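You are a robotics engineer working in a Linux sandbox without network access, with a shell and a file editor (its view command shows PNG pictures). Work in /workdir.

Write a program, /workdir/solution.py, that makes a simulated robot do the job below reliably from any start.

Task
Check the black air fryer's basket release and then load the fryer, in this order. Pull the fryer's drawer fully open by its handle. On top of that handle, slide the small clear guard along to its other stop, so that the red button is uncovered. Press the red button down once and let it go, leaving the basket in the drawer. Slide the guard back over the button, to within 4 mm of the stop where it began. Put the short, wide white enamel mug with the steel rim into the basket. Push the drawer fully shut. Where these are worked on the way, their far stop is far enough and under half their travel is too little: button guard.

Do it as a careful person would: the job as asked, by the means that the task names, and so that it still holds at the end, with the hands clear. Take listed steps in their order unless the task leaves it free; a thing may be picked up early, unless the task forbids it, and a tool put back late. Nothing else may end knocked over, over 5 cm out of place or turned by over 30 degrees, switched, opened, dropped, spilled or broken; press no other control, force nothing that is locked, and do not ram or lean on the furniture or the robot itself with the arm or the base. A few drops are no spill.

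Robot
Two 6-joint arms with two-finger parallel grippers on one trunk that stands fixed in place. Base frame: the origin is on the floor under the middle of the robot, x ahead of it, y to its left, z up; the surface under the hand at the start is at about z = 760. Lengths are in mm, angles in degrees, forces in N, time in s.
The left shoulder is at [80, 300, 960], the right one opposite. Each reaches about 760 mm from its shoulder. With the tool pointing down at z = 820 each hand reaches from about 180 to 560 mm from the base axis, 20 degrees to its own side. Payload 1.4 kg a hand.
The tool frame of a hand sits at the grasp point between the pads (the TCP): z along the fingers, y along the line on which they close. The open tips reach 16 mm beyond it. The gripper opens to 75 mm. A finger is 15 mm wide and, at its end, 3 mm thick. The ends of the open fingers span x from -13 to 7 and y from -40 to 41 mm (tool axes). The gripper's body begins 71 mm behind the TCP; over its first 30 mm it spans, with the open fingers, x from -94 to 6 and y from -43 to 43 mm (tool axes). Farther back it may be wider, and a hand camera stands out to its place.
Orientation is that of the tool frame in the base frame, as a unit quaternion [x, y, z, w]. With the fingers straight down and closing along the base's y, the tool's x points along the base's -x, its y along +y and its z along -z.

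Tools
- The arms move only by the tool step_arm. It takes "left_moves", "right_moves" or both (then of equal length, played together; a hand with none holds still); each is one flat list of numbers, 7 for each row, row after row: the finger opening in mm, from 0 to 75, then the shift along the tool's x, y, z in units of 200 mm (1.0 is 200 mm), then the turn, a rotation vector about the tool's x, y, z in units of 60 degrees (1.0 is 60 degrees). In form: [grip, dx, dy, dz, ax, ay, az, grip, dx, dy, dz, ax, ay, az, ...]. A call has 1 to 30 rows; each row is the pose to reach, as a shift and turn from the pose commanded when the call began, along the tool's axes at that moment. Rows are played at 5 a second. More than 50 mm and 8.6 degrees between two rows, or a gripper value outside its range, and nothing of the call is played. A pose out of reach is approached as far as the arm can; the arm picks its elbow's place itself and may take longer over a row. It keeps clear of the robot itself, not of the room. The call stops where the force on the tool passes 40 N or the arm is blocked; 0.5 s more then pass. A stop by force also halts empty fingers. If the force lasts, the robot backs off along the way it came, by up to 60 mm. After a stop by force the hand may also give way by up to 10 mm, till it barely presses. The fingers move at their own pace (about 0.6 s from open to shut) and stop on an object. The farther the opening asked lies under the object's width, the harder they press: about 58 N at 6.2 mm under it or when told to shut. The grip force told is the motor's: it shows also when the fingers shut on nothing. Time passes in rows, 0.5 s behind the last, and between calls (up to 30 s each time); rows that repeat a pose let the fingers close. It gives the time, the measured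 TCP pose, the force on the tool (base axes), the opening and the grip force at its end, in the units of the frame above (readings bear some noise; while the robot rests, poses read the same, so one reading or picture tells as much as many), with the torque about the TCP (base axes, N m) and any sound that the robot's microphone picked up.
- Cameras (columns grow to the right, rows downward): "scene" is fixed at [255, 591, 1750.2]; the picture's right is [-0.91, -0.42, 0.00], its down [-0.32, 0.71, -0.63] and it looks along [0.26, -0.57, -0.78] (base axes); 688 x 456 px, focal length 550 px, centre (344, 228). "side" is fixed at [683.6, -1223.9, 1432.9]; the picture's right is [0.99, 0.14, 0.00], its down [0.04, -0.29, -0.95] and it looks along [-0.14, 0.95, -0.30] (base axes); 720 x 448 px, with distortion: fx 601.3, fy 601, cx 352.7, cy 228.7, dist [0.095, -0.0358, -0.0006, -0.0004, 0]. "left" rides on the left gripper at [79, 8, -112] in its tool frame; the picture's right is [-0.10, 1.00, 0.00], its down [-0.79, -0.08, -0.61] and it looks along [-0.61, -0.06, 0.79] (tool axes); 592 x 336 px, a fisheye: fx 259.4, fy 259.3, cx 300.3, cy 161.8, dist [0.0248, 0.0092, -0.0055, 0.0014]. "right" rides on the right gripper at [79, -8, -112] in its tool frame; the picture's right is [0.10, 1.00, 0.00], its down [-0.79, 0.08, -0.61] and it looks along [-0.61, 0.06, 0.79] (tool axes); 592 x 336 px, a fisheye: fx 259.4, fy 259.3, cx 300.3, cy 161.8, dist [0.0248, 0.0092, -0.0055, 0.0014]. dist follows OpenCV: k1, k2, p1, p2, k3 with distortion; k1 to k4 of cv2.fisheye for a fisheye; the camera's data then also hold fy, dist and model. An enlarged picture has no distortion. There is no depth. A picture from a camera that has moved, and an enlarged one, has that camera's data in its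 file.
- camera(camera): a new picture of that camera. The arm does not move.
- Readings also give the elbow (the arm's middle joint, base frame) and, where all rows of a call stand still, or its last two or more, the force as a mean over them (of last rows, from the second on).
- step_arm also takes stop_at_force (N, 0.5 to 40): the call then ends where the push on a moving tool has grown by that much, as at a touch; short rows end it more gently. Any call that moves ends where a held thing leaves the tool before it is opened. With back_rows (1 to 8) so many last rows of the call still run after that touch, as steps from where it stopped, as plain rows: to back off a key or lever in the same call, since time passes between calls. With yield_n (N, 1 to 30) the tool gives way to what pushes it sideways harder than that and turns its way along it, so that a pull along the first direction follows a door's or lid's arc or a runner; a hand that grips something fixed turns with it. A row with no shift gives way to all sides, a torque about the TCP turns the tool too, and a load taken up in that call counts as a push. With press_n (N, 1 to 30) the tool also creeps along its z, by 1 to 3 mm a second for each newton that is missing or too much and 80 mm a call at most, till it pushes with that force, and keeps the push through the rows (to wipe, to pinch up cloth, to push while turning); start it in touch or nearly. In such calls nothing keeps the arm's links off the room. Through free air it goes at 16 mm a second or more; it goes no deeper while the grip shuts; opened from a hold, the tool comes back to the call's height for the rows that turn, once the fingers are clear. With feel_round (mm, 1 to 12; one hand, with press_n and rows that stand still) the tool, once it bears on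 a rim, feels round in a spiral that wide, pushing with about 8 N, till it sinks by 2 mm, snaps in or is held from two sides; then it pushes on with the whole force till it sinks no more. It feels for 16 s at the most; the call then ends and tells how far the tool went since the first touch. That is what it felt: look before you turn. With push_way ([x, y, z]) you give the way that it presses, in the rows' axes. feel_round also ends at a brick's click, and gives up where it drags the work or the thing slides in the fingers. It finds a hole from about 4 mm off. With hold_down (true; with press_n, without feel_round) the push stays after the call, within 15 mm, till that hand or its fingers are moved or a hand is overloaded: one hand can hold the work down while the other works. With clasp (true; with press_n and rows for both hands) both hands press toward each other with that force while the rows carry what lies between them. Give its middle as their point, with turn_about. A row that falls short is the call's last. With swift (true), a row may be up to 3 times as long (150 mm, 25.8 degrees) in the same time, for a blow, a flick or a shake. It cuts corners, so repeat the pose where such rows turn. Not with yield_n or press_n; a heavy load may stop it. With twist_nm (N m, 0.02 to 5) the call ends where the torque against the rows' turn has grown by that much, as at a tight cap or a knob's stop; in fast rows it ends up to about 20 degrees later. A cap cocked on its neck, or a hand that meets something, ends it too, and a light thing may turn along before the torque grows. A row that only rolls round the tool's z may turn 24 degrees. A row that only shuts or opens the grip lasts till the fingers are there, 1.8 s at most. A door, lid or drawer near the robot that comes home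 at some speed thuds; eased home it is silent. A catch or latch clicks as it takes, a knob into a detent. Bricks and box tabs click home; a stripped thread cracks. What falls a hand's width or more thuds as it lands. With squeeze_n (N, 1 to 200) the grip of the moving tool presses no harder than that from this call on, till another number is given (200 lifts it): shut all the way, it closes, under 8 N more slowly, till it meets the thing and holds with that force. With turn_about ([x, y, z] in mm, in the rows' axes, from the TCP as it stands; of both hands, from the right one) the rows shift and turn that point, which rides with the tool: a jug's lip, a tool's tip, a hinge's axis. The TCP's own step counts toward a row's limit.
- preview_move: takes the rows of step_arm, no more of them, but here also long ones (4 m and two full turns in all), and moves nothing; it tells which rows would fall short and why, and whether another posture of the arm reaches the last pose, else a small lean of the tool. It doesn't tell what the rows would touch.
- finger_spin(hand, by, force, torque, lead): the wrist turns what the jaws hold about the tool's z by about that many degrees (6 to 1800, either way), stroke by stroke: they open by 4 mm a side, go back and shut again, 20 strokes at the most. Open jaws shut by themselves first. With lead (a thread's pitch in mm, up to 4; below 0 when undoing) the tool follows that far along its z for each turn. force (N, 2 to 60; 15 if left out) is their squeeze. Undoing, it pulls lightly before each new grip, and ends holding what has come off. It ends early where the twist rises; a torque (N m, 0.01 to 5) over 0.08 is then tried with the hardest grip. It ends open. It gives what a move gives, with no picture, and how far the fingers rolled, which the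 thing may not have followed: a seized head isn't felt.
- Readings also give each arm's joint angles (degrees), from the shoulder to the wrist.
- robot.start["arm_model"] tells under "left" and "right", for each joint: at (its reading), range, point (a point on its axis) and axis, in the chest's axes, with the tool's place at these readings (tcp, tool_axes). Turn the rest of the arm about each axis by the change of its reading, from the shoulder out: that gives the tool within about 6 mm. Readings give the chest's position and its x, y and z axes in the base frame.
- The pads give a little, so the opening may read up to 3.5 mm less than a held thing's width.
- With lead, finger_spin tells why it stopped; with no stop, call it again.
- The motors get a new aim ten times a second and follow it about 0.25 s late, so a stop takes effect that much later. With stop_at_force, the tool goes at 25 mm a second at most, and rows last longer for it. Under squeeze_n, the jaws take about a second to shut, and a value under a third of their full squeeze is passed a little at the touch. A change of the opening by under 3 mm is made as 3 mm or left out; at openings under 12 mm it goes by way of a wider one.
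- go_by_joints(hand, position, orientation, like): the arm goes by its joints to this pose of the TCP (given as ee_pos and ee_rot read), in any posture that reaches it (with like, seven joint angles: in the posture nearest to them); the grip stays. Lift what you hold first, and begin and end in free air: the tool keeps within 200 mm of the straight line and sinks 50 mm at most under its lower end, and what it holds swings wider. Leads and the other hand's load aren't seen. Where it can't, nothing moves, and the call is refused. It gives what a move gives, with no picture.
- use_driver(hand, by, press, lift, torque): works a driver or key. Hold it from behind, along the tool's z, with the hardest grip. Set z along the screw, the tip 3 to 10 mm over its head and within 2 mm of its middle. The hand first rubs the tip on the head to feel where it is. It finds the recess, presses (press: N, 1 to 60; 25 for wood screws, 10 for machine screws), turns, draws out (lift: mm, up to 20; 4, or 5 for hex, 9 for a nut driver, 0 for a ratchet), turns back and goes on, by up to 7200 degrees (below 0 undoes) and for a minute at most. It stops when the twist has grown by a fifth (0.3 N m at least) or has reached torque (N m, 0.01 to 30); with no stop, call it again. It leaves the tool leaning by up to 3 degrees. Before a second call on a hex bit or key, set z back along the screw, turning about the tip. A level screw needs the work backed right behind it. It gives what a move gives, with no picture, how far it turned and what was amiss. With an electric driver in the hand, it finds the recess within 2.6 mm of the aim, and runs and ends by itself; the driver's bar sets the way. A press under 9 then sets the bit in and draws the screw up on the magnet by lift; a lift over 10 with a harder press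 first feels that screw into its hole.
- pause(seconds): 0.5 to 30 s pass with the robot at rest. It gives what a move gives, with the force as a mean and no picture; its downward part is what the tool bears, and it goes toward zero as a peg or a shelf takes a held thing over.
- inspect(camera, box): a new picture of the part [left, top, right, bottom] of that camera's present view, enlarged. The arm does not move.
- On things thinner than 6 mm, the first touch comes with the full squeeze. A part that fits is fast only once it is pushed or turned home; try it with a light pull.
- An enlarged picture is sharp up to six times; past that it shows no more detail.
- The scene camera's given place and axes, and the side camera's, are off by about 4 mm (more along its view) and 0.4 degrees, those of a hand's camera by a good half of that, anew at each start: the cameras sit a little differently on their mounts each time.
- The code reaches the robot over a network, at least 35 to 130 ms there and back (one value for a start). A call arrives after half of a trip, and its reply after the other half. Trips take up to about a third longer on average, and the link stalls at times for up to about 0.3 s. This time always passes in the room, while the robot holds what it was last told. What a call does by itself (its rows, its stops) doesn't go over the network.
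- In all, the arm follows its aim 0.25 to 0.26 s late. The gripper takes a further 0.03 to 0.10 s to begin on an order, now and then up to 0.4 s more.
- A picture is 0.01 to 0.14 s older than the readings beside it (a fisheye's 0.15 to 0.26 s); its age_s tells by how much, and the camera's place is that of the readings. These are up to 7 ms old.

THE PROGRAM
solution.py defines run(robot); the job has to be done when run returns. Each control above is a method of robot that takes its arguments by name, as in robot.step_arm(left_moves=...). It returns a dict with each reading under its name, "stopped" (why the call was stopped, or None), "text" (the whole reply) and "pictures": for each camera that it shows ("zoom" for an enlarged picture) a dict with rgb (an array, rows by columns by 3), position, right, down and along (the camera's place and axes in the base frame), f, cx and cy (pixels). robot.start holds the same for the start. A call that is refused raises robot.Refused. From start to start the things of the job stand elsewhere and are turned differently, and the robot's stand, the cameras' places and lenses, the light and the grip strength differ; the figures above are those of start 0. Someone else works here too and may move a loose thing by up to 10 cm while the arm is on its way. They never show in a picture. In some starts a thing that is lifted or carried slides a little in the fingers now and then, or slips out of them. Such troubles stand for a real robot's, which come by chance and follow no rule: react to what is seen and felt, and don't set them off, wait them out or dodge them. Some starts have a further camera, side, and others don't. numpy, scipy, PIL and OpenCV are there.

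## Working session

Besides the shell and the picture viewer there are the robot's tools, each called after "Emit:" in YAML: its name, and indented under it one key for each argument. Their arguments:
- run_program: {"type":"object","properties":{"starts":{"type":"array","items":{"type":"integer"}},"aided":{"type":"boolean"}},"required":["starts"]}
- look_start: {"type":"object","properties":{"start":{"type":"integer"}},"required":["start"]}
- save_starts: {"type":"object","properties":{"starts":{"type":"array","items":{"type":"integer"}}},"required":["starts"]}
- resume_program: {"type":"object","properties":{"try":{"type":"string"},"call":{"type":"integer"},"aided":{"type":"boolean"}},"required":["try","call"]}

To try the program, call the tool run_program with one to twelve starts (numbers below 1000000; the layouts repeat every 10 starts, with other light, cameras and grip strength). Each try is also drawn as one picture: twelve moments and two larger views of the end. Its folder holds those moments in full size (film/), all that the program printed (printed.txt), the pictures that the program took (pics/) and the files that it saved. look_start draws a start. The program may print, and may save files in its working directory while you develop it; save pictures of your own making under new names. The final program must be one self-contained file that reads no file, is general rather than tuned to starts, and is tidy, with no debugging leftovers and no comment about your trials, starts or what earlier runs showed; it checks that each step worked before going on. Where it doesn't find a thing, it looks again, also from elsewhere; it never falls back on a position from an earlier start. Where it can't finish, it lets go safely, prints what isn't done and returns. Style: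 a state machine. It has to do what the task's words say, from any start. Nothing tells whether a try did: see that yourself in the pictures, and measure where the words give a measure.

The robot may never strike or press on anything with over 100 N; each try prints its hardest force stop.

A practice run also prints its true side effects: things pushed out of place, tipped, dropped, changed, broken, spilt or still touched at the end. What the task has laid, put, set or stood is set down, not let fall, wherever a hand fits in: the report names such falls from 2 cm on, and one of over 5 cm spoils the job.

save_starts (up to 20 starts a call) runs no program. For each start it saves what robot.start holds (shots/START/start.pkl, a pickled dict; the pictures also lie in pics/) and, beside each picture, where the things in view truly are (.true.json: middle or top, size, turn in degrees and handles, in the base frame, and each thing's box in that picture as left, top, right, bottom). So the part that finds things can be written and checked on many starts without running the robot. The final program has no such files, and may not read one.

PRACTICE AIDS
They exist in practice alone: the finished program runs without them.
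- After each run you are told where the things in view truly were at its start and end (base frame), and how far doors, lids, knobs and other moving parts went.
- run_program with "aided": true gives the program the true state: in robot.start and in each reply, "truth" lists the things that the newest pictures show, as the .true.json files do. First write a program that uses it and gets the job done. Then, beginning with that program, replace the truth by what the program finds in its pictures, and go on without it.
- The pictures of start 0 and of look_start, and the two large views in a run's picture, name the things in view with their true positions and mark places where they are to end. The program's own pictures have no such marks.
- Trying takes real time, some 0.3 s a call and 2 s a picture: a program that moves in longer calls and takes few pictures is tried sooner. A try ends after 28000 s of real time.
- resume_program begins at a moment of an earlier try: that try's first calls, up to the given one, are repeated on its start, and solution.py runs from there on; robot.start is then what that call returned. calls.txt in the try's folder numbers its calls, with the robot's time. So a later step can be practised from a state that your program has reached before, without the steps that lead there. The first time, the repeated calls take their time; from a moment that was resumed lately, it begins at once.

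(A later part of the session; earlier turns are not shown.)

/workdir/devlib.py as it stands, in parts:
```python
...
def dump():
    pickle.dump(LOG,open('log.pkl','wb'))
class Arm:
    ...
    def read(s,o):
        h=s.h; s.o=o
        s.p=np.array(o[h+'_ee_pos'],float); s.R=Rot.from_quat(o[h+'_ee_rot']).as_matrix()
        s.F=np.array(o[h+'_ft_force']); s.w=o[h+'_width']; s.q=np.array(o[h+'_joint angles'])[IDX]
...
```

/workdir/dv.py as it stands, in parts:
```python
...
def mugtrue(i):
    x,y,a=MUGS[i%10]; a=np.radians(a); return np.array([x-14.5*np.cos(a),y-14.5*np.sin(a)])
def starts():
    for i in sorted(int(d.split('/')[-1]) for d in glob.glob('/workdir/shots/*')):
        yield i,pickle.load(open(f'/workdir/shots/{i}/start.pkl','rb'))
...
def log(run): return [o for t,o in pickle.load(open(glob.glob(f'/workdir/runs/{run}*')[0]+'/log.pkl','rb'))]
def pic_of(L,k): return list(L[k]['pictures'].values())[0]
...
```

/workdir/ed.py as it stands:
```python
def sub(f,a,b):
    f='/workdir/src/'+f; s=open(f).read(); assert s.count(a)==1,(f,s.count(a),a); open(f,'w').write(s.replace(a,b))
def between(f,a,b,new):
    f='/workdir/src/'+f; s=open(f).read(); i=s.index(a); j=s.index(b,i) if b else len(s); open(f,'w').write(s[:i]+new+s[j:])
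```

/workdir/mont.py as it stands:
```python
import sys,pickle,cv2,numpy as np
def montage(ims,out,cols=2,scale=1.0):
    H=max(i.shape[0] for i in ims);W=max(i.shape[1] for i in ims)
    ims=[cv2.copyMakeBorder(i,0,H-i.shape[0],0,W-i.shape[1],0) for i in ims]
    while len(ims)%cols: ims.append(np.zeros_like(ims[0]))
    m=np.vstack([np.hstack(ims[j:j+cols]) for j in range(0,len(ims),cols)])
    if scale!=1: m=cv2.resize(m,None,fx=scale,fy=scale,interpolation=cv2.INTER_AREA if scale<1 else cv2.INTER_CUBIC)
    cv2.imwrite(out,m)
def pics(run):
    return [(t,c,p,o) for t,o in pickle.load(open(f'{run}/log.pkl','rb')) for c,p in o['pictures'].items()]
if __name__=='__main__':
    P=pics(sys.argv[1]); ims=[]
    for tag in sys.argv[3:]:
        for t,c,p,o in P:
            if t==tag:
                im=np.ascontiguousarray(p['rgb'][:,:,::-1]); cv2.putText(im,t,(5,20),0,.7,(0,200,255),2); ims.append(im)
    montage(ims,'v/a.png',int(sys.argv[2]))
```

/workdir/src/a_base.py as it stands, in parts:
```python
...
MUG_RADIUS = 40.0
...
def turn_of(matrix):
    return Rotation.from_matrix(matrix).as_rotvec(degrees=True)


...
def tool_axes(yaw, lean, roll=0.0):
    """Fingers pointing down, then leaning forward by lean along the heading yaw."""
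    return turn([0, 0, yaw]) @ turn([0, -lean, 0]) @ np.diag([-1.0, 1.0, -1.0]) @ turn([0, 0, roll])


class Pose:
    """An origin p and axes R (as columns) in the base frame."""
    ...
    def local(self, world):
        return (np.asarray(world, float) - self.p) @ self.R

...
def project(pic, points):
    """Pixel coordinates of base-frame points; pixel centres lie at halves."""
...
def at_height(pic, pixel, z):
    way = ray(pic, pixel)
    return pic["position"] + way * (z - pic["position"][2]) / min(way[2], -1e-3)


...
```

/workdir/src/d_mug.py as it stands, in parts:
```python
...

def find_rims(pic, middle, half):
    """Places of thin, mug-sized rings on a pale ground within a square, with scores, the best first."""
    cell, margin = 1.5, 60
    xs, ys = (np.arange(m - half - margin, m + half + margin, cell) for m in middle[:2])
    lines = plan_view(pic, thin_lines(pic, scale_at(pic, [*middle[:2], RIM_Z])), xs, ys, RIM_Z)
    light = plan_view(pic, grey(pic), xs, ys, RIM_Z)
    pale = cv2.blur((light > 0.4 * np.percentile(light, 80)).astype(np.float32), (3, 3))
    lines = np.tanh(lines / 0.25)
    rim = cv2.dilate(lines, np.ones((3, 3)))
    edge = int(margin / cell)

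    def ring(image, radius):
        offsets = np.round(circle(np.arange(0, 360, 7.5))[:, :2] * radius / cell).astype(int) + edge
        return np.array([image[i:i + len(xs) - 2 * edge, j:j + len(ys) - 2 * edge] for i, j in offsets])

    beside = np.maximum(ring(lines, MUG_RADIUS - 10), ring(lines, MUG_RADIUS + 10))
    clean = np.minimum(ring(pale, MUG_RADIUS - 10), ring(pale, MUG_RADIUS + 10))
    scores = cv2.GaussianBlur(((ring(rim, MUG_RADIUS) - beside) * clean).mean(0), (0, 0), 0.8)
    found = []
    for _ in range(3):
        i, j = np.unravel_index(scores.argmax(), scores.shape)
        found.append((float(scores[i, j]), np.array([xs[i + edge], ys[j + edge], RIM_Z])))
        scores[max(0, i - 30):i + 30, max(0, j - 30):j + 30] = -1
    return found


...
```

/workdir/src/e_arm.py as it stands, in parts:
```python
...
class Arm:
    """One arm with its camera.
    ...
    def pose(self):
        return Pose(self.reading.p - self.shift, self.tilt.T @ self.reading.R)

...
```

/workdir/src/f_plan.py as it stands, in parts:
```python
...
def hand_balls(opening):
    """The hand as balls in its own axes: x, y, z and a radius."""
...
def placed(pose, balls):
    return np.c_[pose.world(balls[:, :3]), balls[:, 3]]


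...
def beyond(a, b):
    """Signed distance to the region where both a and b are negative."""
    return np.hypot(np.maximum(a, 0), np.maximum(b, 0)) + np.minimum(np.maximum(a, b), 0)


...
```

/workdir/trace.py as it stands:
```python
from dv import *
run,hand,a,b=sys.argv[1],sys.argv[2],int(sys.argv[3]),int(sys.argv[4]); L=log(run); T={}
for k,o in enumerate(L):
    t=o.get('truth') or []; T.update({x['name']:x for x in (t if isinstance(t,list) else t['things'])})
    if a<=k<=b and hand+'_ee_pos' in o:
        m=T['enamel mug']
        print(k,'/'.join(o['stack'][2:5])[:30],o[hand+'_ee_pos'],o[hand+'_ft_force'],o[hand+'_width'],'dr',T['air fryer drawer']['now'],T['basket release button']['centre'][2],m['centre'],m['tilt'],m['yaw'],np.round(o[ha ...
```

View /workdir/v/a.png

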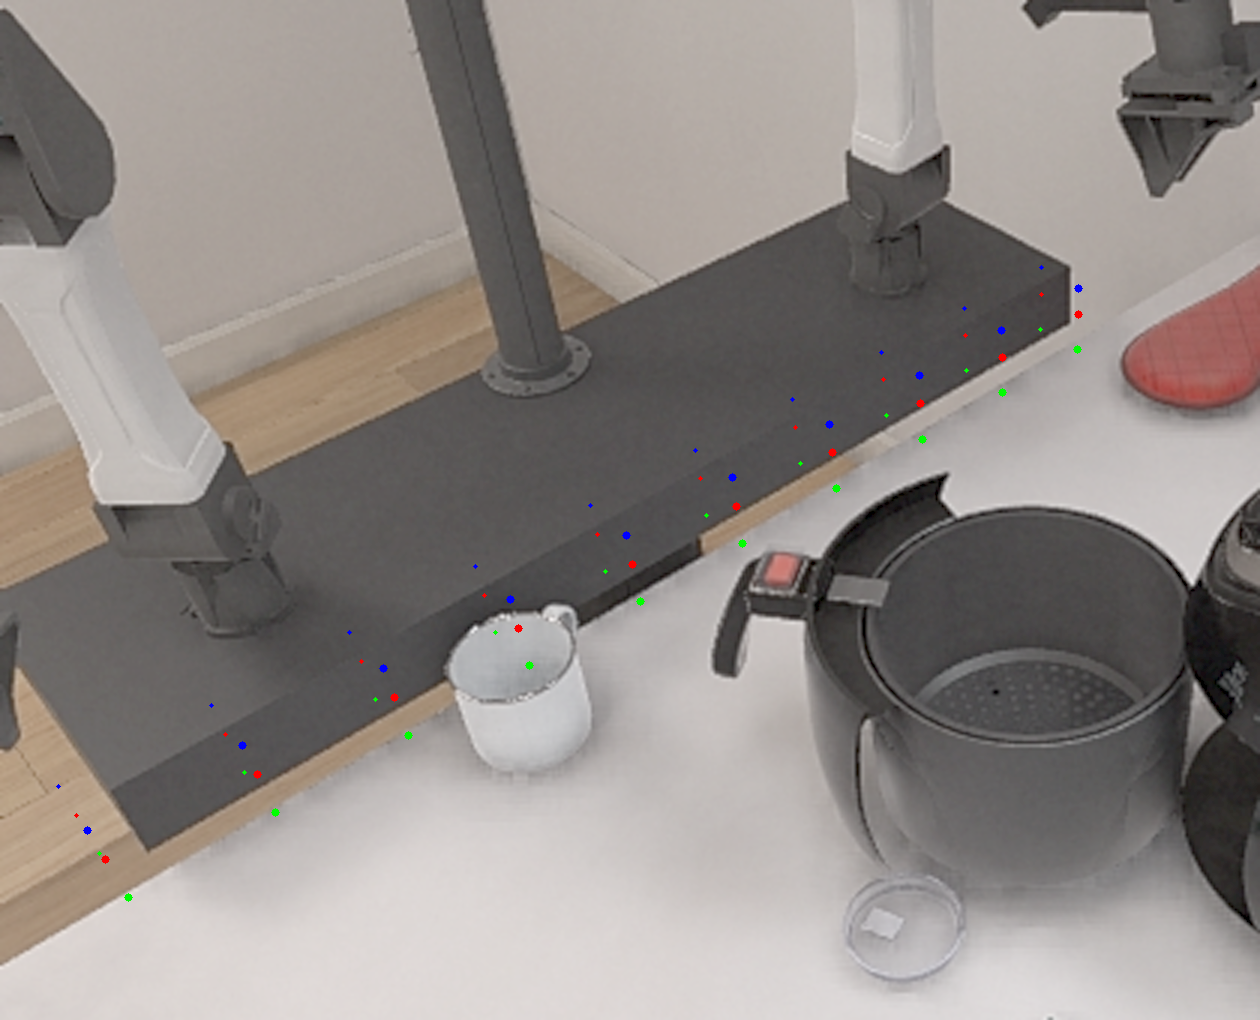

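```bash
cd /workdir && cat > t_plate.py <<'E'
from dv import *
L=log('018_start3155')
p=L[247]['pictures']['scene']
print(p['position'])
px=np.array([[112,790],[148,851],[1070,267],[1070,323]])/3+[0,60]
f=least_squares(lambda s:(project(p,[[s[0],-s[1],s[2]],[s[0],-s[1],s[3]],[s[0],s[1],s[2]],[s[0],s[1],s[3]]])-px).ravel(),[150,400,850,800])
print(f.x,f.fun)
for q in([0,965],[700,560],[1080,340]): print(at_height(p,np.array(q)/3+[0,60],760))
print(L[0]['arm_model']['left']['point'],L[0]['chest position'])
for i,s in list(starts())[:20]:
    print(i,np.round(s['pictures']['scene']['position']),'side' in s['pictures'],end=' | ')
E
python3 t_plate.py; python3 trace.py 018_start3155 left 268 300 j | cut -c1-200
```

```text
[1013.8 -465.9 1628.2]
[162.51 427.95 863.86 802.89] [-0.43 -0.9  -0.53 -0.84  0.88  1.29  0.52  1.25]
[ 145.15 -528.24  760.  ]
[142.53  12.61 760.  ]
[140.17 463.71 760.  ]
[[60.0, 300.0, -40.9], [80.0, 299.9, 0.0], [80.0, 299.9, 0.0], [198.7, 299.3, 235.8], [441.0, 298.1, 165.5], [480.4, 297.9, 91.5], [440.9, 297.9, 56.2]] [0.1, 0.0, 960.0]
0 [ 255.  591. 1750.] True | 1 [ 255. -431. 1812.] True | 2 [ 140.  547. 1790.] True | 3 [ 657.  504. 1815.] True | 4 [ 511. -624. 1766.] True | 5 [ 555.  631. 1711.] True | 6 [  -0.  460. 1698.] True | 7 [ 987. -400. 1736.] True | 8 [ 991. -108. 1829.] True | 9 [ 682.  550. 1810.] True | 10 [ 844. -717. 1587.] True | 11 [ 834. -634. 1625.] True | 12 [ 188.  628. 1748.] True | 13 [ 791.  599. 1689.] True | 14 [ 140. -471. 1799.] True | 15 [ 856.  622. 1600.] True | 16 [ 151.  470. 1783.] True | 17 [ 197.  568. 1704.] True | 18 [ 452.  562. 1813.] True | 19 [ 423.  640. 1747.] True | 268 move/come_over/park [338.1, 342.2, 1058.6] [-2.3, -1.3, -2.5] 75.0 dr 233.9 950.0 [213.0, -175.0, 799.0] 0 119.0 [-8  3 82 82 91  1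]
269 approach_mug/take_mug/run [338.5, 342.3, 1059.2] [-2.8, -0.9, -1.3] 43.9 dr 233.9 950.0 [213.0, -175.0, 799.0] 0 119.0 [-8  3 82 82 91  1]
270 travel/come_over/approach_mug [241.1, -202.1, 1063.0] [-0.6, 4.0, -0.7] 43.9 dr 233.9 950.0 [213.0, -175.0, 799.0] 0 119.0 [70 48 22 73 91  4]
271 move/come_over/approach_mug [241.2, -203.0, 937.8] [-1.9, 3.1, -0.7] 43.9 dr 233.9 950.0 [213.0, -175.0, 799.0] 0 119.0 [70 58 28 72 92  4]
274 move/pick/take_mug [182.0, -191.7, 929.7] [0.8, -5.0, -0.3] 43.9 dr 233.9 950.0 [213.0, -175.0, 799.0] 0 119.0 [77 52 41 70 98 24]
275 move/go/pick [185.7, -203.0, 901.8] [-0.6, 0.1, 2.6] 43.9 dr 233.9 950.0 [213.0, -175.0, 799.0] 0 119.0 [77 52 47 62 98 24]
276 push/settle/go [186.4, -201.3, 898.5] [1.6, -6.1, 1.8] 43.9 dr 233.9 950.0 [213.0, -175.0, 799.0] 0 119.0 [77 52 48 62 98 24]
277 push/settle/go [185.8, -199.4, 891.7] [0.0, -2.3, 0.2] 43.9 dr 233.9 950.0 [213.0, -175.0, 799.0] 0 119.0 [77 52 49 61 98 24]
278 push/settle/go [185.5, -195.8, 876.4] [2.8, -13.1, 0.7] 43.9 dr 233.9 950.0 [213.0, -175.0, 799.0] 0 119.0 [77 52 53 58 99 24]
279 push/settle/go [184.7, -195.6, 875.7] [1.3, -7.3, 1.0] 43.9 dr 233.9 950.0 [213.0, -175.0, 799.0] 0 119.0 [77 52 53 58 99 24]
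280 push/settle/go [183.8, -193.9, 877.6] [1.0, -7.6, 0.6] 43.9 dr 233.9 950.0 [213.0, -175.0, 799.0] 0 119.0 [77 51 54 58 99 24]
283 move/go/pick [192.1, -212.9, 857.6] [1.5, -7.8, 0.3] 43.9 dr 233.9 950.0 [213.0, -175.0, 799.0] 0 119.0 [76 52 58 48 99 24]
284 push/settle/go [192.7, -213.1, 855.8] [-0.4, -4.1, 1.3] 43.9 dr 233.9 950.0 [213.0, -175.0, 799.0] 0 119.0 [76 52 58 48 99 24]
285 push/settle/go [192.7, -213.1, 855.7] [0.0, -3.4, 1.7] 43.9 dr 233.9 950.0 [213.0, -175.0, 799.0] 0 119.0 [76 52 58 48 99 24]
286 pick/take_mug/run [193.6, -214.2, 856.3] [1.0, -4.4, 2.0] 2.1 dr 233.9 950.0 [224.0, -184.0, 801.0] 3 105.0 [76 52 59 48 99 23]
288 move/go/pick [197.5, -219.1, 885.4] [-2.1, 11.1, -2.3] 2.1 dr 233.9 950.0 [224.0, -191.0, 827.0] 2 105.0 [76 54 47 57 99 23]
289 push/settle/go [196.2, -214.7, 869.1] [0.7, -5.2, -1.3] 2.1 dr 233.9 950.0 [223.0, -185.0, 810.0] 1 105.0 [76 54 51 55 99 23]
290 push/settle/go [194.8, -214.7, 868.9] [-0.8, 2.3, -2.2] 2.1 dr 233.9 950.0 [223.0, -185.0, 810.0] 1 105.0 [76 54 51 55 99 23]
291 push/settle/go [194.6, -214.7, 869.4] [1.0, -6.0, -1.7] 2.1 dr 233.9 950.0 [223.0, -185.0, 810.0] 1 105.0 [76 54 51 55 99 23]
292 push/settle/go [193.7, -212.6, 870.2] [-0.2, 2.0, -4.2] 2.1 dr 233.9 950.0 [222.0, -182.0, 811.0] 1 105.0 [76 54 51 56 99 23]
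294 move/load_mug/run [197.0, -215.7, 960.8] [0.7, 2.8, -1.7] 2.1 dr 233.9 950.0 [226.0, -190.0, 902.0] 3 105.0 [ 76  60  19  78 100  23]
296 put_back/run/run [176.7, -198.1, 858.6] [-2.5, 6.5, 4.5] 2.1 dr 233.9 950.0 [201.0, -162.0, 806.0] 8 104.0 [76 66 29 75 93 24]
298 set_down/put_back/run [183.8, -194.4, 851.1] [-0.4, 0.7, 2.5] 24.1 dr 233.9 950.0 [203.0, -155.0, 799.0] 0 100.0 [75 67 29 75 94 24]
299 withdraw/recover/run [183.8, -194.3, 850.7] [0.0, 1.3, 2.9] 24.1 dr 233.9 950.0 [203.0, -155.0, 799.0] 0 100.0 [75 67 29 75 94 24]
300 withdraw/recover/run [183.5, -194.5, 850.5] [-0.1, 1.2, 2.4] 24.1 dr 233.9 950.0 [203.0, -155.0, 799.0] 0 100.0 [75 67 29 75 94 24]
```

```bash
cd /workdir && cat build.sh && cp solution.py v/sol_018.py && cat src/a_base.py src/e_arm.py > solution.py && cat >> solution.py <<'E'

import pickle
def run(robot):
    out=[]
    arms={h:Arm(robot,h) for h in('left','right')}
    def prev(h,pose):
        a=arms[h]; s=a.reading
        up=Pose(pose.p+[0,0,150],pose.R)
        rows=[np.r_[44,s.local(q.p)/200,turn_of(s.R.T@q.R)/60] for q in (up,pose)]
        try: r=robot.preview_move(**{h+'_moves':np.ravel(rows).tolist()})
        except robot.Refused as e: return {'text':'REF '+str(e)}
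        return r
    first=True
    for h,y,yaws,leans in(('left',-180,(-70,-40),(22,)),('left',100,(-50,0),(0,22)),('right',-170,(40,80,0),(0,20))):
        for yaw in yaws:
            for lean in leans:
                for x in(170,185,200,215,230,245,260,280):
                    r=prev(h,Pose([x,y,830],tool_axes(yaw,lean)))
                    if first: print(r); first=False
                    out.append((h,x,y,yaw,lean,{k:v for k,v in r.items() if k not in('truth','pictures')}))
    pickle.dump(out,open('prev.pkl','wb'))
E
```

```text
#!/bin/bash
cd /workdir; if [ "$1" = final ]; then cat src/[a-y]_*.py | grep -v '^ *note(' > solution.py; else cat src/[a-z]_*.py > solution.py; fi; python3 -m py_compile solution.py
```

Emit:
run_program:
  starts: [5]
  aided: true

```text
start 5: the program ran to its end; ended at 4 s after 96 calls; force stops 0; side effects: none; picture: runs/019_start5/film.png
truly, at the start (base frame, mm): air fryer drawer middle [646.0, 115.0, 864.0], slid to 0.0 (shut 0.0, open 235.0); button guard middle [578.0, 68.0, 956.0], slid to 0.0 (shut 0.0, open 22.0); basket release button middle [579.0, 69.0, 950.0], slid to -0.0 (shut 0.0, open 5.0); enamel mug middle [380.0, -175.0, 799.0], turned 117.0 degrees; butcher paper sheet middle [540.0, -416.0, 760.0], its own corners [[522.0, -267.0, 760.0], [420.0, -506.0, 761.0], [559.0, -565.0, 761.0], [660.0, -326.0, 760.0]], 100% lying open; tape dispenser middle [584.0, 388.0, 801.0], turned 43.0 degrees; narrow heat tape roll middle [595.0, 403.0, 824.0], turned 43.0 degrees; tape drum middle [597.0, 400.0, 825.0], turned to -0.0 degrees (shut 0.0, open 360.0); tumbler lid middle [542.0, -112.0, 768.0], turned -70.0 degrees; steel tumbler middle [689.0, -181.0, 802.0], turned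 -63.0 degrees; oven glove middle [292.0, 571.0, 774.0], turned -86.0 degrees; tumbler transfer paper middle [695.0, -183.0, 806.0], its own corners [[634.0, -233.0, 838.0], [650.0, -251.0, 806.0], [781.0, -178.0, 812.0], [763.0, -156.0, 839.0]], 30% lying open; air fryer timer dial middle [633.0, 106.0, 1045.0], turned to 0.0 degrees (shut 0.0, open 300.0); fryer basket middle [710.0, 160.0, 866.0], turned -145.0 degrees; green silicone wrap hook bar middle [725.0, -316.0, 764.0], turned 95.0 degrees; green silicone wrap middle [716.0, -201.0, 762.0], its own corners [[780.0, -301.0, 766.0], [764.0, -92.0, 766.0], [652.0, -100.0, 766.0], [669.0, -310.0, 766.0]], 100% lying open
truly, at the end (base frame, mm): air fryer drawer middle [646.0, 115.0, 864.0], slid to 0.0 (shut 0.0, open 235.0); button guard middle [578.0, 68.0, 956.0], slid to 0.0 (shut 0.0, open 22.0); basket release button middle [579.0, 69.0, 950.0], slid to -0.0 (shut 0.0, open 5.0); enamel mug middle [380.0, -175.0, 799.0], turned 117.0 degrees; butcher paper sheet middle [540.0, -416.0, 760.0], its own corners [[522.0, -267.0, 760.0], [420.0, -506.0, 761.0], [559.0, -565.0, 761.0], [660.0, -326.0, 760.0]], 100% lying open; tape dispenser middle [584.0, 388.0, 801.0], turned 43.0 degrees; narrow heat tape roll middle [595.0, 403.0, 824.0], turned 43.0 degrees; tape drum middle [597.0, 400.0, 825.0], turned to -0.0 degrees (shut 0.0, open 360.0); tumbler lid middle [542.0, -112.0, 768.0], turned -70.0 degrees; steel tumbler middle [689.0, -181.0, 802.0], turned -63.0 degrees; oven glove middle [292.0, 571.0, 774.0], turned -86.0 degrees; tumbler transfer paper middle [695.0, -183.0, 806.0], its own corners [[634.0, -233.0, 838.0], [650.0, -251.0, 806.0], [781.0, -178.0, 812.0], [763.0, -156.0, 839.0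]], 30% lying open; air fryer timer dial middle [633.0, 106.0, 1045.0], turned to 0.0 degrees (shut 0.0, open 300.0); fryer basket middle [710.0, 160.0, 866.0], turned -145.0 degrees; green silicone wrap hook bar middle [725.0, -316.0, 764.0], turned 95.0 degrees; green silicone wrap middle [716.0, -201.0, 762.0], its own corners [[780.0, -301.0, 766.0], [764.0, -92.0, 766.0], [652.0, -100.0, 766.0], [669.0, -310.0, 766.0]], 100% lying open
truly, parts that move: air fryer drawer slides from 0 (shut) to 235 (open) mm: 0 at the start, 0 to 0 on the way, 0 at the end; button guard slides from 0 (shut) to 22 (open) mm: 0 at the start, 0 to 0 on the way, 0 at the end; basket release button slides from 0 (shut) to 5 (open) mm: -0 at the start, -0 to -0 on the way, -0 at the end; tape drum turns from 0 (shut) to 360 (open) degrees: -0 at the start, -0 to -0 on the way, -0 at the end; air fryer timer dial turns from 0 (shut) to 300 (open) degrees: 0 at the start, 0 to 0 on the way, 0 at the end
 'size': [112.0, 83.0, 78.0], 'yaw': 117.0, 'tilt': 0, 'foot_top_z': [760.0, 838.0]}, {'name': 'butcher paper sheet', 'centre': [540.0, -416.0, 760.0], 'corners': [[660.0, -326.0, 760.0], [522.0, -267.0, 760.0], [420.0, -506.0, 761.0], [559.0, -565.0, 761.0]], 'top_z': 761.0, 'own_corners': [[522.0, -267.0, 760.0], [420.0, -506.0, 761.0], [559.0, -565.0, 761.0], [660.0, -326.0, 760.0]], 'lies_open': 1.0}, {'name': 'tape dispenser', 'centre': [584.0, 388.0, 801.0], 'size': [150.0, 54.0, 82.0], 'yaw': 43.0, 'tilt': 0, 'foot_top_z': [760.0, 842.0]}, {'name': 'narrow heat tape roll', 'centre': [595.0, 403.0, 824.0], 'size': [92.0, 92.0, 12.0], 'yaw': 43.0, 'tilt': 92, 'foot_top_z': [777.0, 870.0]}, {'name': 'tape drum', 'centre': [597.0, 400.0, 825.0], 'moves': 'turns', 'axis': [-0.68, 0.73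, 0.0], 'pivot': [598.0, 400.0, 825.0], 'now': -0.0, 'shut_open': [0.0, 360.0]}, {'name': 'tumbler lid', 'centre': [542.0, -112.0, 768.0], 'size': [78.0, 78.0, 16.0], 'yaw': -70.0, 'tilt': 0, 'foot_top_z': [760.0, 776.0]}, {'name': 'steel tumbler', 'centre': [689.0, -181.0, 802.0], 'size': [80.0, 80.0, 132.0], 'yaw': -63.0, 'tilt': 90, 'foot_top_z': [758.0, 845.0]}, {'name': 'oven glove', 'centre': [292.0, 571.0, 774.0], 'size': [292.0, 180.0, 28.0], 'yaw': -86.0, 'tilt': 0, 'foot_top_z': [760.0, 788.0]}, {'name': 'tumbler transfer paper', 'centre': [695.0, -183.0, 806.0], 'corners': [[781.0, -178.0, 812.0], [738.0, -107.0, 812.0], [608.0, -182.0, 799.0], [646.0, -252.0, 803.0]], 'top_z': 843.0, 'own_corners': [[634.0, -233.0, 838.0], [650.0, -251.0, 806.0], [781.0, -178.0, 812.0], [763.0, -156.0, 839.0]], 'lies_open': 0.3}, {'name': 'air fryer timer dial', 'centre': [633.0, 106.0, 1045.0], 'handles': [[633.0, 106.0, 1045.0]], 'moves': 'turns', 'axis': [0.46, 0.32, -0.83], 'pivot': [637.0, 109.0, 1038.0], 'now': 0.0, 'shut_open': [0.0, 300.0]}, {'name': 'fryer basket', 'centre': [710.0, 160.0, 866.0], 'size': [201.0, 201.0, 143.0], 'yaw': -145.0, 'tilt': 0, 'foot_top_z': [794.0, 937.0]}, {'name': 'green silicone wrap hook bar', 'centre': [725.0, -316.0, 764.0], 'size': [18.0, 112.0, 8.0], 'yaw': 95.0, 'tilt': 2, 'foot_top_z': [760.0, 768.0]}, {'name': 'green silicone wrap', 'centre': [716.0, -201.0, 762.0], 'corners': [[780.0, -301.0, 766.0], [764.0, -92.0, 766.0], [652.0, -100.0, 766.0], [669.0, -310.0, 766.0]], 'top_z': 766.0, 'own_corners': [[780.0, -301.0, 766.0], [764.0, -92.0, 766.0], [652.0, -100.0, 766.0], [669.0, -310.0, 766.0]], 'lies_open': 1.0}], 'pictures': {}}
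```

```bash
cd /workdir && python3 - <<'E'
import pickle
o=pickle.load(open('runs/019_start5/prev.pkl','rb'))
print({k:v for k,v in o[0][5].items()})
import re
for h,x,y,yaw,lean,r in o:
    t=r['text'].split('\n')
    t=[l for l in t if not l.startswith(('truth','clock'))][0]
    print(h,x,y,yaw,lean,t[:170])
E
```

```text
{'stopped': None, 'text': 'left hand would fall short: row 1, 2 (row 1: the arm would meet the other arm; short by 5.0 mm and 1.0 degrees; no clear posture reaches the last pose from here)', 'left hand would fall short': 'row 1, 2 (row 1: the arm would meet the other arm; short by 5.0 mm and 1.0 degrees; no clear posture reaches the last pose from here)'}
left 170 -180 -70 22 left hand would fall short: row 1, 2 (row 1: the arm would meet the other arm; short by 5.0 mm and 1.0 degrees; no clear posture reaches the last pose from here)
left 185 -180 -70 22 left hand would fall short: row 1, 2 (row 1: the arm would meet the other arm; short by 6.0 mm and 1.0 degrees; no clear posture reaches the last pose from here)
left 200 -180 -70 22 left hand would fall short: row 1, 2 (row 1: the arm would meet the other arm; short by 12.0 mm and 2.0 degrees; no clear posture reaches the last pose from here)
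left 215 -180 -70 22 left hand would fall short: row 1, 2 (row 1: the arm would meet the other arm; short by 19.0 mm and 3.0 degrees; no clear posture reaches the last pose from here; it does
left 230 -180 -70 22 left hand would fall short: row 1 (row 1: the arm would meet the other arm; short by 24.0 mm and 3.0 degrees; another posture of the arm reaches the last pose)
left 245 -180 -70 22 left hand would fall short: row 1, 2 (row 1: the arm would meet the other arm; short by 23.0 mm and 3.0 degrees; another posture of the arm reaches the last pose)
left 260 -180 -70 22 left hand would fall short: row 1 (row 1: the arm would meet the other arm; short by 17.0 mm and 2.0 degrees; another posture of the arm reaches the last pose)
left 280 -180 -70 22 left hand would fall short: row 1 (row 1: the arm can't take that pose from this posture; short by 14.0 mm and 2.0 degrees; another posture of the arm reaches the last po
left 170 -180 -40 22 left hand would fall short: row 1, 2 (row 1: the arm would meet the other arm; short by 12.0 mm and 1.0 degrees; no clear posture reaches the last pose from here)
left 185 -180 -40 22 left hand would fall short: row 1, 2 (row 1: the arm would meet the other arm; short by 13.0 mm and 1.0 degrees; no clear posture reaches the last pose from here)
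left 200 -180 -40 22 left hand would fall short: row 1, 2 (row 1: the arm would meet the other arm; short by 19.0 mm and 2.0 degrees; no clear posture reaches the last pose from here; it does
left 215 -180 -40 22 left hand would fall short: row 1, 2 (row 1: the arm would meet the other arm; short by 25.0 mm and 2.0 degrees; another posture of the arm reaches the last pose)
left 230 -180 -40 22 left hand would fall short: row 1 (row 1: the arm would meet the other arm; short by 30.0 mm and 3.0 degrees; another posture of the arm reaches the last pose)
left 245 -180 -40 22 left hand would fall short: row 1, 2 (row 1: the arm would meet the other arm; short by 31.0 mm and 3.0 degrees; another posture of the arm reaches the last pose)
left 260 -180 -40 22 left hand would fall short: row 1, 2 (row 1: the arm would meet the other arm; short by 25.0 mm and 2.0 degrees; another posture of the arm reaches the last pose)
left 280 -180 -40 22 left hand would fall short: row 1 (row 1: joint 4 at its end (1 is at the shoulder); short by 21.0 mm and 2.0 degrees; another posture of the arm reaches the last pose)
left 170 100 -50 0 left hand would fall short: row 2 (row 2: the arm would meet the robot's body; short by 48.0 mm and 0.0 degrees; no clear posture reaches the last pose from here)
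left 185 100 -50 0 left hand would fall short: row 2 (row 2: the arm would meet the robot's body; short by 48.0 mm and 0.0 degrees; no clear posture reaches the last pose from here)
left 200 100 -50 0 left hand would fall short: row 2 (row 2: the arm would meet the robot's body; short by 39.0 mm and 0.0 degrees; no clear posture reaches the last pose from here)
left 215 100 -50 0 every row is in reach
left 230 100 -50 0 every row is in reach
left 245 100 -50 0 every row is in reach
left 260 100 -50 0 every row is in reach
left 280 100 -50 0 every row is in reach
left 170 100 -50 22 left hand would fall short: row 2 (row 2: the arm would meet the robot's body; short by 49.0 mm and 0.0 degrees; no clear posture reaches the last pose from here)
left 185 100 -50 22 left hand would fall short: row 2 (row 2: the arm would meet the robot's body; short by 49.0 mm and 0.0 degrees; no clear posture reaches the last pose from here)
left 200 100 -50 22 left hand would fall short: row 2 (row 2: the arm would meet the robot's body; short by 34.0 mm and 0.0 degrees; no clear posture reaches the last pose from here)
left 215 100 -50 22 left hand would fall short: row 2 (row 2: the arm would meet the robot's body; short by 5.0 mm and 0.0 degrees; no clear posture reaches the last pose from here; it does 
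left 230 100 -50 22 every row is in reach
left 245 100 -50 22 every row is in reach
left 260 100 -50 22 every row is in reach
left 280 100 -50 22 every row is in reach
left 170 100 0 0 left hand would fall short: row 2 (row 2: the arm would meet the robot's body; short by 47.0 mm and 0.0 degrees; no clear posture reaches the last pose from here)
left 185 100 0 0 every row is in reach
left 200 100 0 0 every row is in reach
left 215 100 0 0 every row is in reach
left 230 100 0 0 every row is in reach
left 245 100 0 0 every row is in reach
left 260 100 0 0 every row is in reach
left 280 100 0 0 every row is in reach
left 170 100 0 22 left hand would fall short: row 2 (row 2: the arm would meet the robot's body; short by 34.0 mm and 0.0 degrees; no clear posture reaches the last pose from here)
left 185 100 0 22 every row is in reach
left 200 100 0 22 every row is in reach
left 215 100 0 22 every row is in reach
left 230 100 0 22 every row is in reach
left 245 100 0 22 every row is in reach
left 260 100 0 22 every row is in reach
left 280 100 0 22 every row is in reach
right 170 -170 40 0 right hand would fall short: row 2 (row 2: the arm would meet the robot's body; short by 48.0 mm and 0.0 degrees; no clear posture reaches the last pose from here)
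right 185 -170 40 0 right hand would fall short: row 2 (row 2: the arm would meet the robot's body; short by 48.0 mm and 0.0 degrees; no clear posture reaches the last pose from here)
right 200 -170 40 0 right hand would fall short: row 2 (row 2: the arm would meet the robot's body; short by 12.0 mm and 0.0 degrees; no clear posture reaches the last pose from here; it doe
right 215 -170 40 0 every row is in reach
right 230 -170 40 0 every row is in reach
right 245 -170 40 0 every row is in reach
right 260 -170 40 0 every row is in reach
right 280 -170 40 0 every row is in reach
right 170 -170 40 20 right hand would fall short: row 2 (row 2: the arm would meet the robot's body; short by 109.0 mm and 0.0 degrees; no clear posture reaches the last pose from here)
right 185 -170 40 20 right hand would fall short: row 2 (row 2: the arm would meet the robot's body; short by 99.0 mm and 0.0 degrees; no clear posture reaches the last pose from here)
right 200 -170 40 20 right hand would fall short: row 2 (row 2: the arm would meet the robot's body; short by 87.0 mm and 0.0 degrees; no clear posture reaches the last pose from here; it doe
right 215 -170 40 20 right hand would fall short: row 2 (row 2: the arm would meet the robot's body; short by 69.0 mm and 0.0 degrees; another posture of the arm reaches the last pose)
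right 230 -170 40 20 every row is in reach
right 245 -170 40 20 every row is in reach
right 260 -170 40 20 every row is in reach
right 280 -170 40 20 every row is in reach
right 170 -170 80 0 right hand would fall short: row 2 (row 2: the arm would meet the robot's body; short by 46.0 mm and 0.0 degrees; no clear posture reaches the last pose from here)
right 185 -170 80 0 right hand would fall short: row 2 (row 2: the arm would meet the robot's body; short by 46.0 mm and 0.0 degrees; no clear posture reaches the last pose from here)
right 200 -170 80 0 right hand would fall short: row 2 (row 2: the arm would meet the robot's body; short by 46.0 mm and 0.0 degrees; no clear posture reaches the last pose from here)
right 215 -170 80 0 right hand would fall short: row 2 (row 2: the arm would meet the robot's body; short by 5.0 mm and 0.0 degrees; no clear posture reaches the last pose from here; it does
right 230 -170 80 0 every row is in reach
right 245 -170 80 0 every row is in reach
right 260 -170 80 0 every row is in reach
right 280 -170 80 0 every row is in reach
right 170 -170 80 20 right hand would fall short: row 2 (row 2: the arm would meet the robot's body; short by 47.0 mm and 0.0 degrees; no clear posture reaches the last pose from here)
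right 185 -170 80 20 right hand would fall short: row 2 (row 2: the arm would meet the robot's body; short by 47.0 mm and 0.0 degrees; no clear posture reaches the last pose from here)
right 200 -170 80 20 right hand would fall short: row 2 (row 2: the arm would meet the robot's body; short by 47.0 mm and 0.0 degrees; no clear posture reaches the last pose from here)
right 215 -170 80 20 right hand would fall short: row 2 (row 2: the arm would meet the robot's body; short by 10.0 mm and 0.0 degrees; no clear posture reaches the last pose from here; it doe
right 230 -170 80 20 every row is in reach
right 245 -170 80 20 every row is in reach
right 260 -170 80 20 every row is in reach
right 280 -170 80 20 every row is in reach
right 170 -170 0 0 right hand would fall short: row 2 (row 2: the arm would meet the robot's body; short by 47.0 mm and 0.0 degrees; no clear posture reaches the last pose from here)
right 185 -170 0 0 every row is in reach
right 200 -170 0 0 every row is in reach
right 215 -170 0 0 every row is in reach
right 230 -170 0 0 every row is in reach
right 245 -170 0 0 every row is in reach
right 260 -170 0 0 every row is in reach
right 280 -170 0 0 every row is in reach
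right 170 -170 0 20 right hand would fall short: row 2 (row 2: the arm would meet the robot's body; short by 32.0 mm and 0.0 degrees; no clear posture reaches the last pose from here)
right 185 -170 0 20 every row is in reach
right 200 -170 0 20 every row is in reach
right 215 -170 0 20 every row is in reach
right 230 -170 0 20 every row is in reach
right 245 -170 0 20 every row is in reach
right 260 -170 0 20 every row is in reach
right 280 -170 0 20 every row is in reach
```

```bash
cd /workdir && cat t_plan.py; cat > t_body.py <<'E'
from dv import *
o=pickle.load(open('runs/019_start5/prev.pkl','rb'))
def body_gap(pose,balls):
    b=placed(pose,balls); x,y,z=b[:,:3].T
    return (beyond(x-163,z-865)-b[:,3]).min(), (np.hypot(x-60,np.abs(y)-300)-b[:,3]).min()
for h,x,y,yaw,lean,r in o:
    if y==-180: continue
    g=body_gap(Pose([x,y,830],tool_axes(yaw,lean)),hand_balls(44))
    if x<240: print(h,x,yaw,lean,np.round(g),'ok' if 'every' in r['text'] else 'X',end=' | ')
    if x==280: print()
E
python3 t_body.py
```

```text
from dv import *
class R: pass
r=R(); r.start=pickle.load(open('shots/0/start.pkl','rb')); J=Job(r)
rng=np.random.default_rng(int(sys.argv[2]) if len(sys.argv)>2 else 0)
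for i in list(range(10))*(1 if sys.argv[1]=='plain' else 2):
    F=Pose(np.r_[BTN[i],955],F35); mug=Pose(np.r_[mugtrue(i),RIM_Z],turn([0,0,MUGS[i][2]])); drawn=0
    if sys.argv[1]!='plain':
        drawn=235
        if i==1: mug=Pose([320,-160,RIM_Z],mug.R)
        while 1:
            m=Pose(mug.p+rng.uniform(50,100)*circle(rng.uniform(0,360)),turn([0,0,rng.uniform(0,360)]))
            if fryer_gap(F,235,[m],mug_balls())>3 and m.p[0]>190: mug=m; break
    t=time.time(); gr=loading_grasp(J.left,F,mug,8); t1=time.time()-t
    s=f'{i} {mug.p[:2].round()} {heading(mug.R[:,0]):.0f} inway {in_the_way(F,mug)} grasp {gr and round(heading(gr.R[:,2]))} gap {gr and round(plan_loading(J.left,F,gr.inverse()@mug)[0],1)} {t1:.1f}s'
    if gr is None or (in_the_way(F,mug) and not drawn):
        t=time.time(); pl=plan_move(J.right,J.left,F,drawn,mug,lambda p:float(p[:,0].min()<min(245,mug.p[0]-1)))
        s+=f' | move {pl and (mug.p+pl[1].p-pl[0].p)[:2].round()} {time.time()-t:.1f}s'
    print(s,flush=True)
left 170 -50 0 [-20. 121.] X | left 185 -50 0 [ -7. 127.] X | left 200 -50 0 [  6. 135.] X | left 215 -50 0 [ 21. 143.] ok | left 230 -50 0 [ 36. 152.] ok | 
left 170 -50 22 [-23.  84.] X | left 185 -50 22 [-10.  89.] X | left 200 -50 22 [-2. 95.] X | left 215 -50 22 [ 12. 104.] X | left 230 -50 22 [ 24. 113.] ok | 
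left 170 0 0 [ -1. 179.] X | left 185 0 0 [ 14. 181.] ok | left 200 0 0 [ 29. 185.] ok | left 215 0 0 [ 44. 189.] ok | left 230 0 0 [ 59. 194.] ok | 
left 170 0 22 [-10. 174.] X | left 185 0 22 [  1. 178.] ok | left 200 0 22 [ 15. 178.] ok | left 215 0 22 [ 24. 180.] ok | left 230 0 22 [ 24. 182.] ok | 
right 170 40 0 [-17.  63.] X | right 185 40 0 [-5. 71.] X | right 200 40 0 [10. 81.] X | right 215 40 0 [25. 92.] ok | right 230 40 0 [ 40. 104.] ok | 
right 170 40 20 [-21.  30.] X | right 185 40 20 [-9. 36.] X | right 200 40 20 [ 1. 45.] X | right 215 40 20 [15. 56.] X | right 230 40 20 [27. 68.] ok | 
right 170 80 0 [-25.  82.] X | right 185 80 0 [-10.  96.] X | right 200 80 0 [  0. 110.] X | right 215 80 0 [ 15. 124.] X | right 230 80 0 [ 30. 139.] ok | 
right 170 80 20 [-26.  67.] X | right 185 80 20 [-11.  82.] X | right 200 80 20 [-2. 97.] X | right 215 80 20 [ 13. 112.] X | right 230 80 20 [ 27. 127.] ok | 
right 170 0 0 [ -1. 110.] X | right 185 0 0 [ 14. 113.] ok | right 200 0 0 [ 29. 118.] ok | right 215 0 0 [ 44. 124.] ok | right 230 0 0 [ 59. 132.] ok | 
right 170 0 20 [ -9. 109.] X | right 185 0 20 [  2. 108.] ok | right 200 0 20 [ 17. 109.] ok | right 215 0 20 [ 28. 111.] ok | right 230 0 20 [ 28. 116.] ok | 
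```

```bash
cd /workdir && cat ed.py && cp src/d_mug.py v/d_mug_old.py && python3 - <<'E'
from ed import *
sub('src/d_mug.py','''    """Places of thin, mug-sized rings on a pale ground within a square, with scores, the best first."""''','''    """Places of thin, mug-sized rings round a pale middle within a square, with scores, the best first."""''')
between('src/d_mug.py','    beside = np.maximum(','    found = []','''    inner, outer = MUG_RADIUS - 10, MUG_RADIUS + 10
    on_pale = ring(pale, outer) * (ring(rim, MUG_RADIUS) - np.maximum(ring(lines, inner), ring(lines, outer)))
    on_dark = (1 - ring(pale, outer)) * (ring(pale, MUG_RADIUS - 5) - ring(pale, MUG_RADIUS + 4) - ring(lines, inner))
    on_pale, on_dark = ((ring(pale, inner) * evidence).mean(0) for evidence in (on_pale, on_dark))
    scores = cv2.GaussianBlur(on_pale + np.clip(0.8 * on_dark, 0, np.abs(on_pale)), (0, 0), 0.8)
''')
E
sed -n 17,45p src/d_mug.py
cat > t_rim.py <<'E'
from dv import *
new=find_rims
g=dict(globals()); exec(open('v/d_mug_old.py').read(),g); old=g['find_rims']
tab=np.array([410,-130,0])
def rep(f,p,t,mid=tab,half=400):
    c=f(p,mid,half); ok=[s for s,q in c if np.linalg.norm(q[:2]-t)<25]; bad=[s for s,q in c if np.linalg.norm(q[:2]-t)>=25]
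    return (ok or [0])[0],(bad or [0])[0]
if sys.argv[1]=='a':
  res=[]
  for i,s in starts():
    r=[]
    for f in(old,new): r+=rep(f,s['pictures']['scene'],mugtrue(i))
    res.append(r)
    if r[2]-r[3]<0.15: print(i,np.round(r,2))
  res=np.array(res); print(res.mean(0),res.min(0),res.max(0))
L=log('018_start3155')
for k,t in((247,(220,-188)),(248,(220,-188)),(315,(205,-168)),(316,(205,-168)),(369,(205,-168)),(370,(205,-168)),(272,(220,-188)),(259,(220,-188))):
    p=pic_of(L,k); print(k,np.round([rep(f,p,t,np.r_[t,0],100) for f in(old,new)],2).ravel())
E
python3 t_rim.py a
```

```text
def sub(f,a,b):
    f='/workdir/src/'+f; s=open(f).read(); assert s.count(a)==1,(f,s.count(a),a); open(f,'w').write(s.replace(a,b))
def between(f,a,b,new):
    f='/workdir/src/'+f; s=open(f).read(); i=s.index(a); j=s.index(b,i) if b else len(s); open(f,'w').write(s[:i]+new+s[j:])

def find_rims(pic, middle, half):
    """Places of thin, mug-sized rings on a pale ground within a square, with scores, the best first."""
    cell, margin = 1.5, 60
    xs, ys = (np.arange(m - half - margin, m + half + margin, cell) for m in middle[:2])
    lines = plan_view(pic, thin_lines(pic, scale_at(pic, [*middle[:2], RIM_Z])), xs, ys, RIM_Z)
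    light = plan_view(pic, grey(pic), xs, ys, RIM_Z)
    pale = cv2.blur((light > 0.4 * np.percentile(light, 80)).astype(np.float32), (3, 3))
    lines = np.tanh(lines / 0.25)
    rim = cv2.dilate(lines, np.ones((3, 3)))
    edge = int(margin / cell)

    def ring(image, radius):
        offsets = np.round(circle(np.arange(0, 360, 7.5))[:, :2] * radius / cell).astype(int) + edge
        return np.array([image[i:i + len(xs) - 2 * edge, j:j + len(ys) - 2 * edge] for i, j in offsets])

    beside = np.maximum(ring(lines, MUG_RADIUS - 10), ring(lines, MUG_RADIUS + 10))
    clean = np.minimum(ring(pale, MUG_RADIUS - 10), ring(pale, MUG_RADIUS + 10))
    scores = cv2.GaussianBlur(((ring(rim, MUG_RADIUS) - beside) * clean).mean(0), (0, 0), 0.8)
    found = []
    for _ in range(3):
        i, j = np.unravel_index(scores.argmax(), scores.shape)
        found.append((float(scores[i, j]), np.array([xs[i + edge], ys[j + edge], RIM_Z])))
        scores[max(0, i - 30):i + 30, max(0, j - 30):j + 30] = -1
    return found


def fit_rim(pic, rim, pinch=np.zeros(3)):
    """The rim's pose near a guess, and the share of the rim that shows.
0 [0.37 0.25 0.37 0.25]
1 [0.28 0.17 0.28 0.17]
2 [0.31 0.19 0.31 0.19]
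10 [0.11 0.14 0.11 0.14]
14 [0.19 0.17 0.19 0.17]
30 [0.   0.17 0.   0.17]
32 [0.38 0.27 0.38 0.27]
39 [0.31 0.19 0.31 0.19]
42 [0.3  0.23 0.3  0.23]
44 [0.18 0.19 0.18 0.19]
45 [0.21 0.21 0.21 0.21]
52 [0.35 0.25 0.35 0.25]
55 [0.21 0.17 0.21 0.17]
70 [0.11 0.16 0.11 0.16]
73 [0.28 0.14 0.28 0.14]
[0.44 0.21 0.44 0.21] [0.   0.13 0.   0.13] [0.73 0.31 0.73 0.31]
247 [0.22 0.28 0.22 0.28]
248 [0.4  0.48 0.4  0.48]
315 [0.25 0.32 0.25 0.32]
316 [0.34 0.5  0.34 0.5 ]
369 [0.25 0.32 0.25 0.32]
370 [0.34 0.5  0.34 0.5 ]
272 [0.44 0.11 0.44 0.11]
259 [0.36 0.11 0.36 0.11]Traceback (most recent call last):
  File "<stdin>", line 2, in <module>
  File "/workdir/ed.py", line 2, in sub
    f='/workdir/src/'+f; s=open(f).read(); assert s.count(a)==1,(f,s.count(a),a); open(f,'w').write(s.replace(a,b))
                           ~~~~^^^
FileNotFoundError: [Errno 2] No such file or directory: '/workdir/src/src/d_mug.py'
```

```bash
cd /workdir && python3 - <<'E'
from ed import *
sub('d_mug.py','''    """Places of thin, mug-sized rings on a pale ground within a square, with scores, the best first."""''','''    """Places of thin, mug-sized rings round a pale middle within a square, with scores, the best first."""''')
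between('d_mug.py','    beside = np.maximum(','    found = []','''    inner, outer = MUG_RADIUS - 10, MUG_RADIUS + 10
    on_pale = ring(pale, outer) * (ring(rim, MUG_RADIUS) - np.maximum(ring(lines, inner), ring(lines, outer)))
    on_dark = (1 - ring(pale, outer)) * (ring(pale, MUG_RADIUS - 5) - ring(pale, MUG_RADIUS + 4) - ring(lines, inner))
    on_pale, on_dark = ((ring(pale, inner) * evidence).mean(0) for evidence in (on_pale, on_dark))
    scores = cv2.GaussianBlur(on_pale + np.clip(0.8 * on_dark, 0, np.abs(on_pale)), (0, 0), 0.8)
''')
E
python3 t_rim.py a
```

```text
0 [0.37 0.25 0.37 0.25]
1 [0.28 0.17 0.28 0.28]
2 [0.31 0.19 0.31 0.29]
4 [0.36 0.17 0.35 0.22]
5 [0.36 0.17 0.36 0.24]
8 [0.34 0.19 0.34 0.21]
10 [0.11 0.14 0.21 0.2 ]
14 [0.19 0.17 0.23 0.21]
16 [0.37 0.21 0.37 0.3 ]
19 [0.38 0.22 0.38 0.25]
22 [0.42 0.24 0.42 0.27]
30 [0.   0.17 0.16 0.18]
34 [0.32 0.15 0.32 0.27]
35 [0.45 0.24 0.45 0.37]
39 [0.31 0.19 0.32 0.25]
42 [0.3  0.23 0.31 0.23]
43 [0.35 0.16 0.35 0.24]
44 [0.18 0.19 0.   0.33]
45 [0.21 0.21 0.36 0.22]
47 [0.33 0.17 0.33 0.29]
51 [0.36 0.2  0.36 0.29]
52 [0.35 0.25 0.42 0.32]
54 [0.41 0.22 0.41 0.29]
55 [0.21 0.17 0.35 0.24]
57 [0.43 0.21 0.43 0.29]
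59 [0.34 0.18 0.34 0.24]
64 [0.32 0.16 0.32 0.18]
70 [0.11 0.16 0.21 0.23]
73 [0.28 0.14 0.31 0.17]
[0.44 0.21 0.45 0.26] [0.   0.13 0.   0.16] [0.73 0.31 0.73 0.37]
247 [0.22 0.28 0.3  0.28]
248 [0.4  0.48 0.5  0.48]
315 [0.25 0.32 0.32 0.32]
316 [0.34 0.5  0.47 0.5 ]
369 [0.25 0.32 0.32 0.32]
370 [0.34 0.5  0.47 0.5 ]
272 [0.44 0.11 0.5  0.17]
259 [0.36 0.11 0.37 0.2 ]
```

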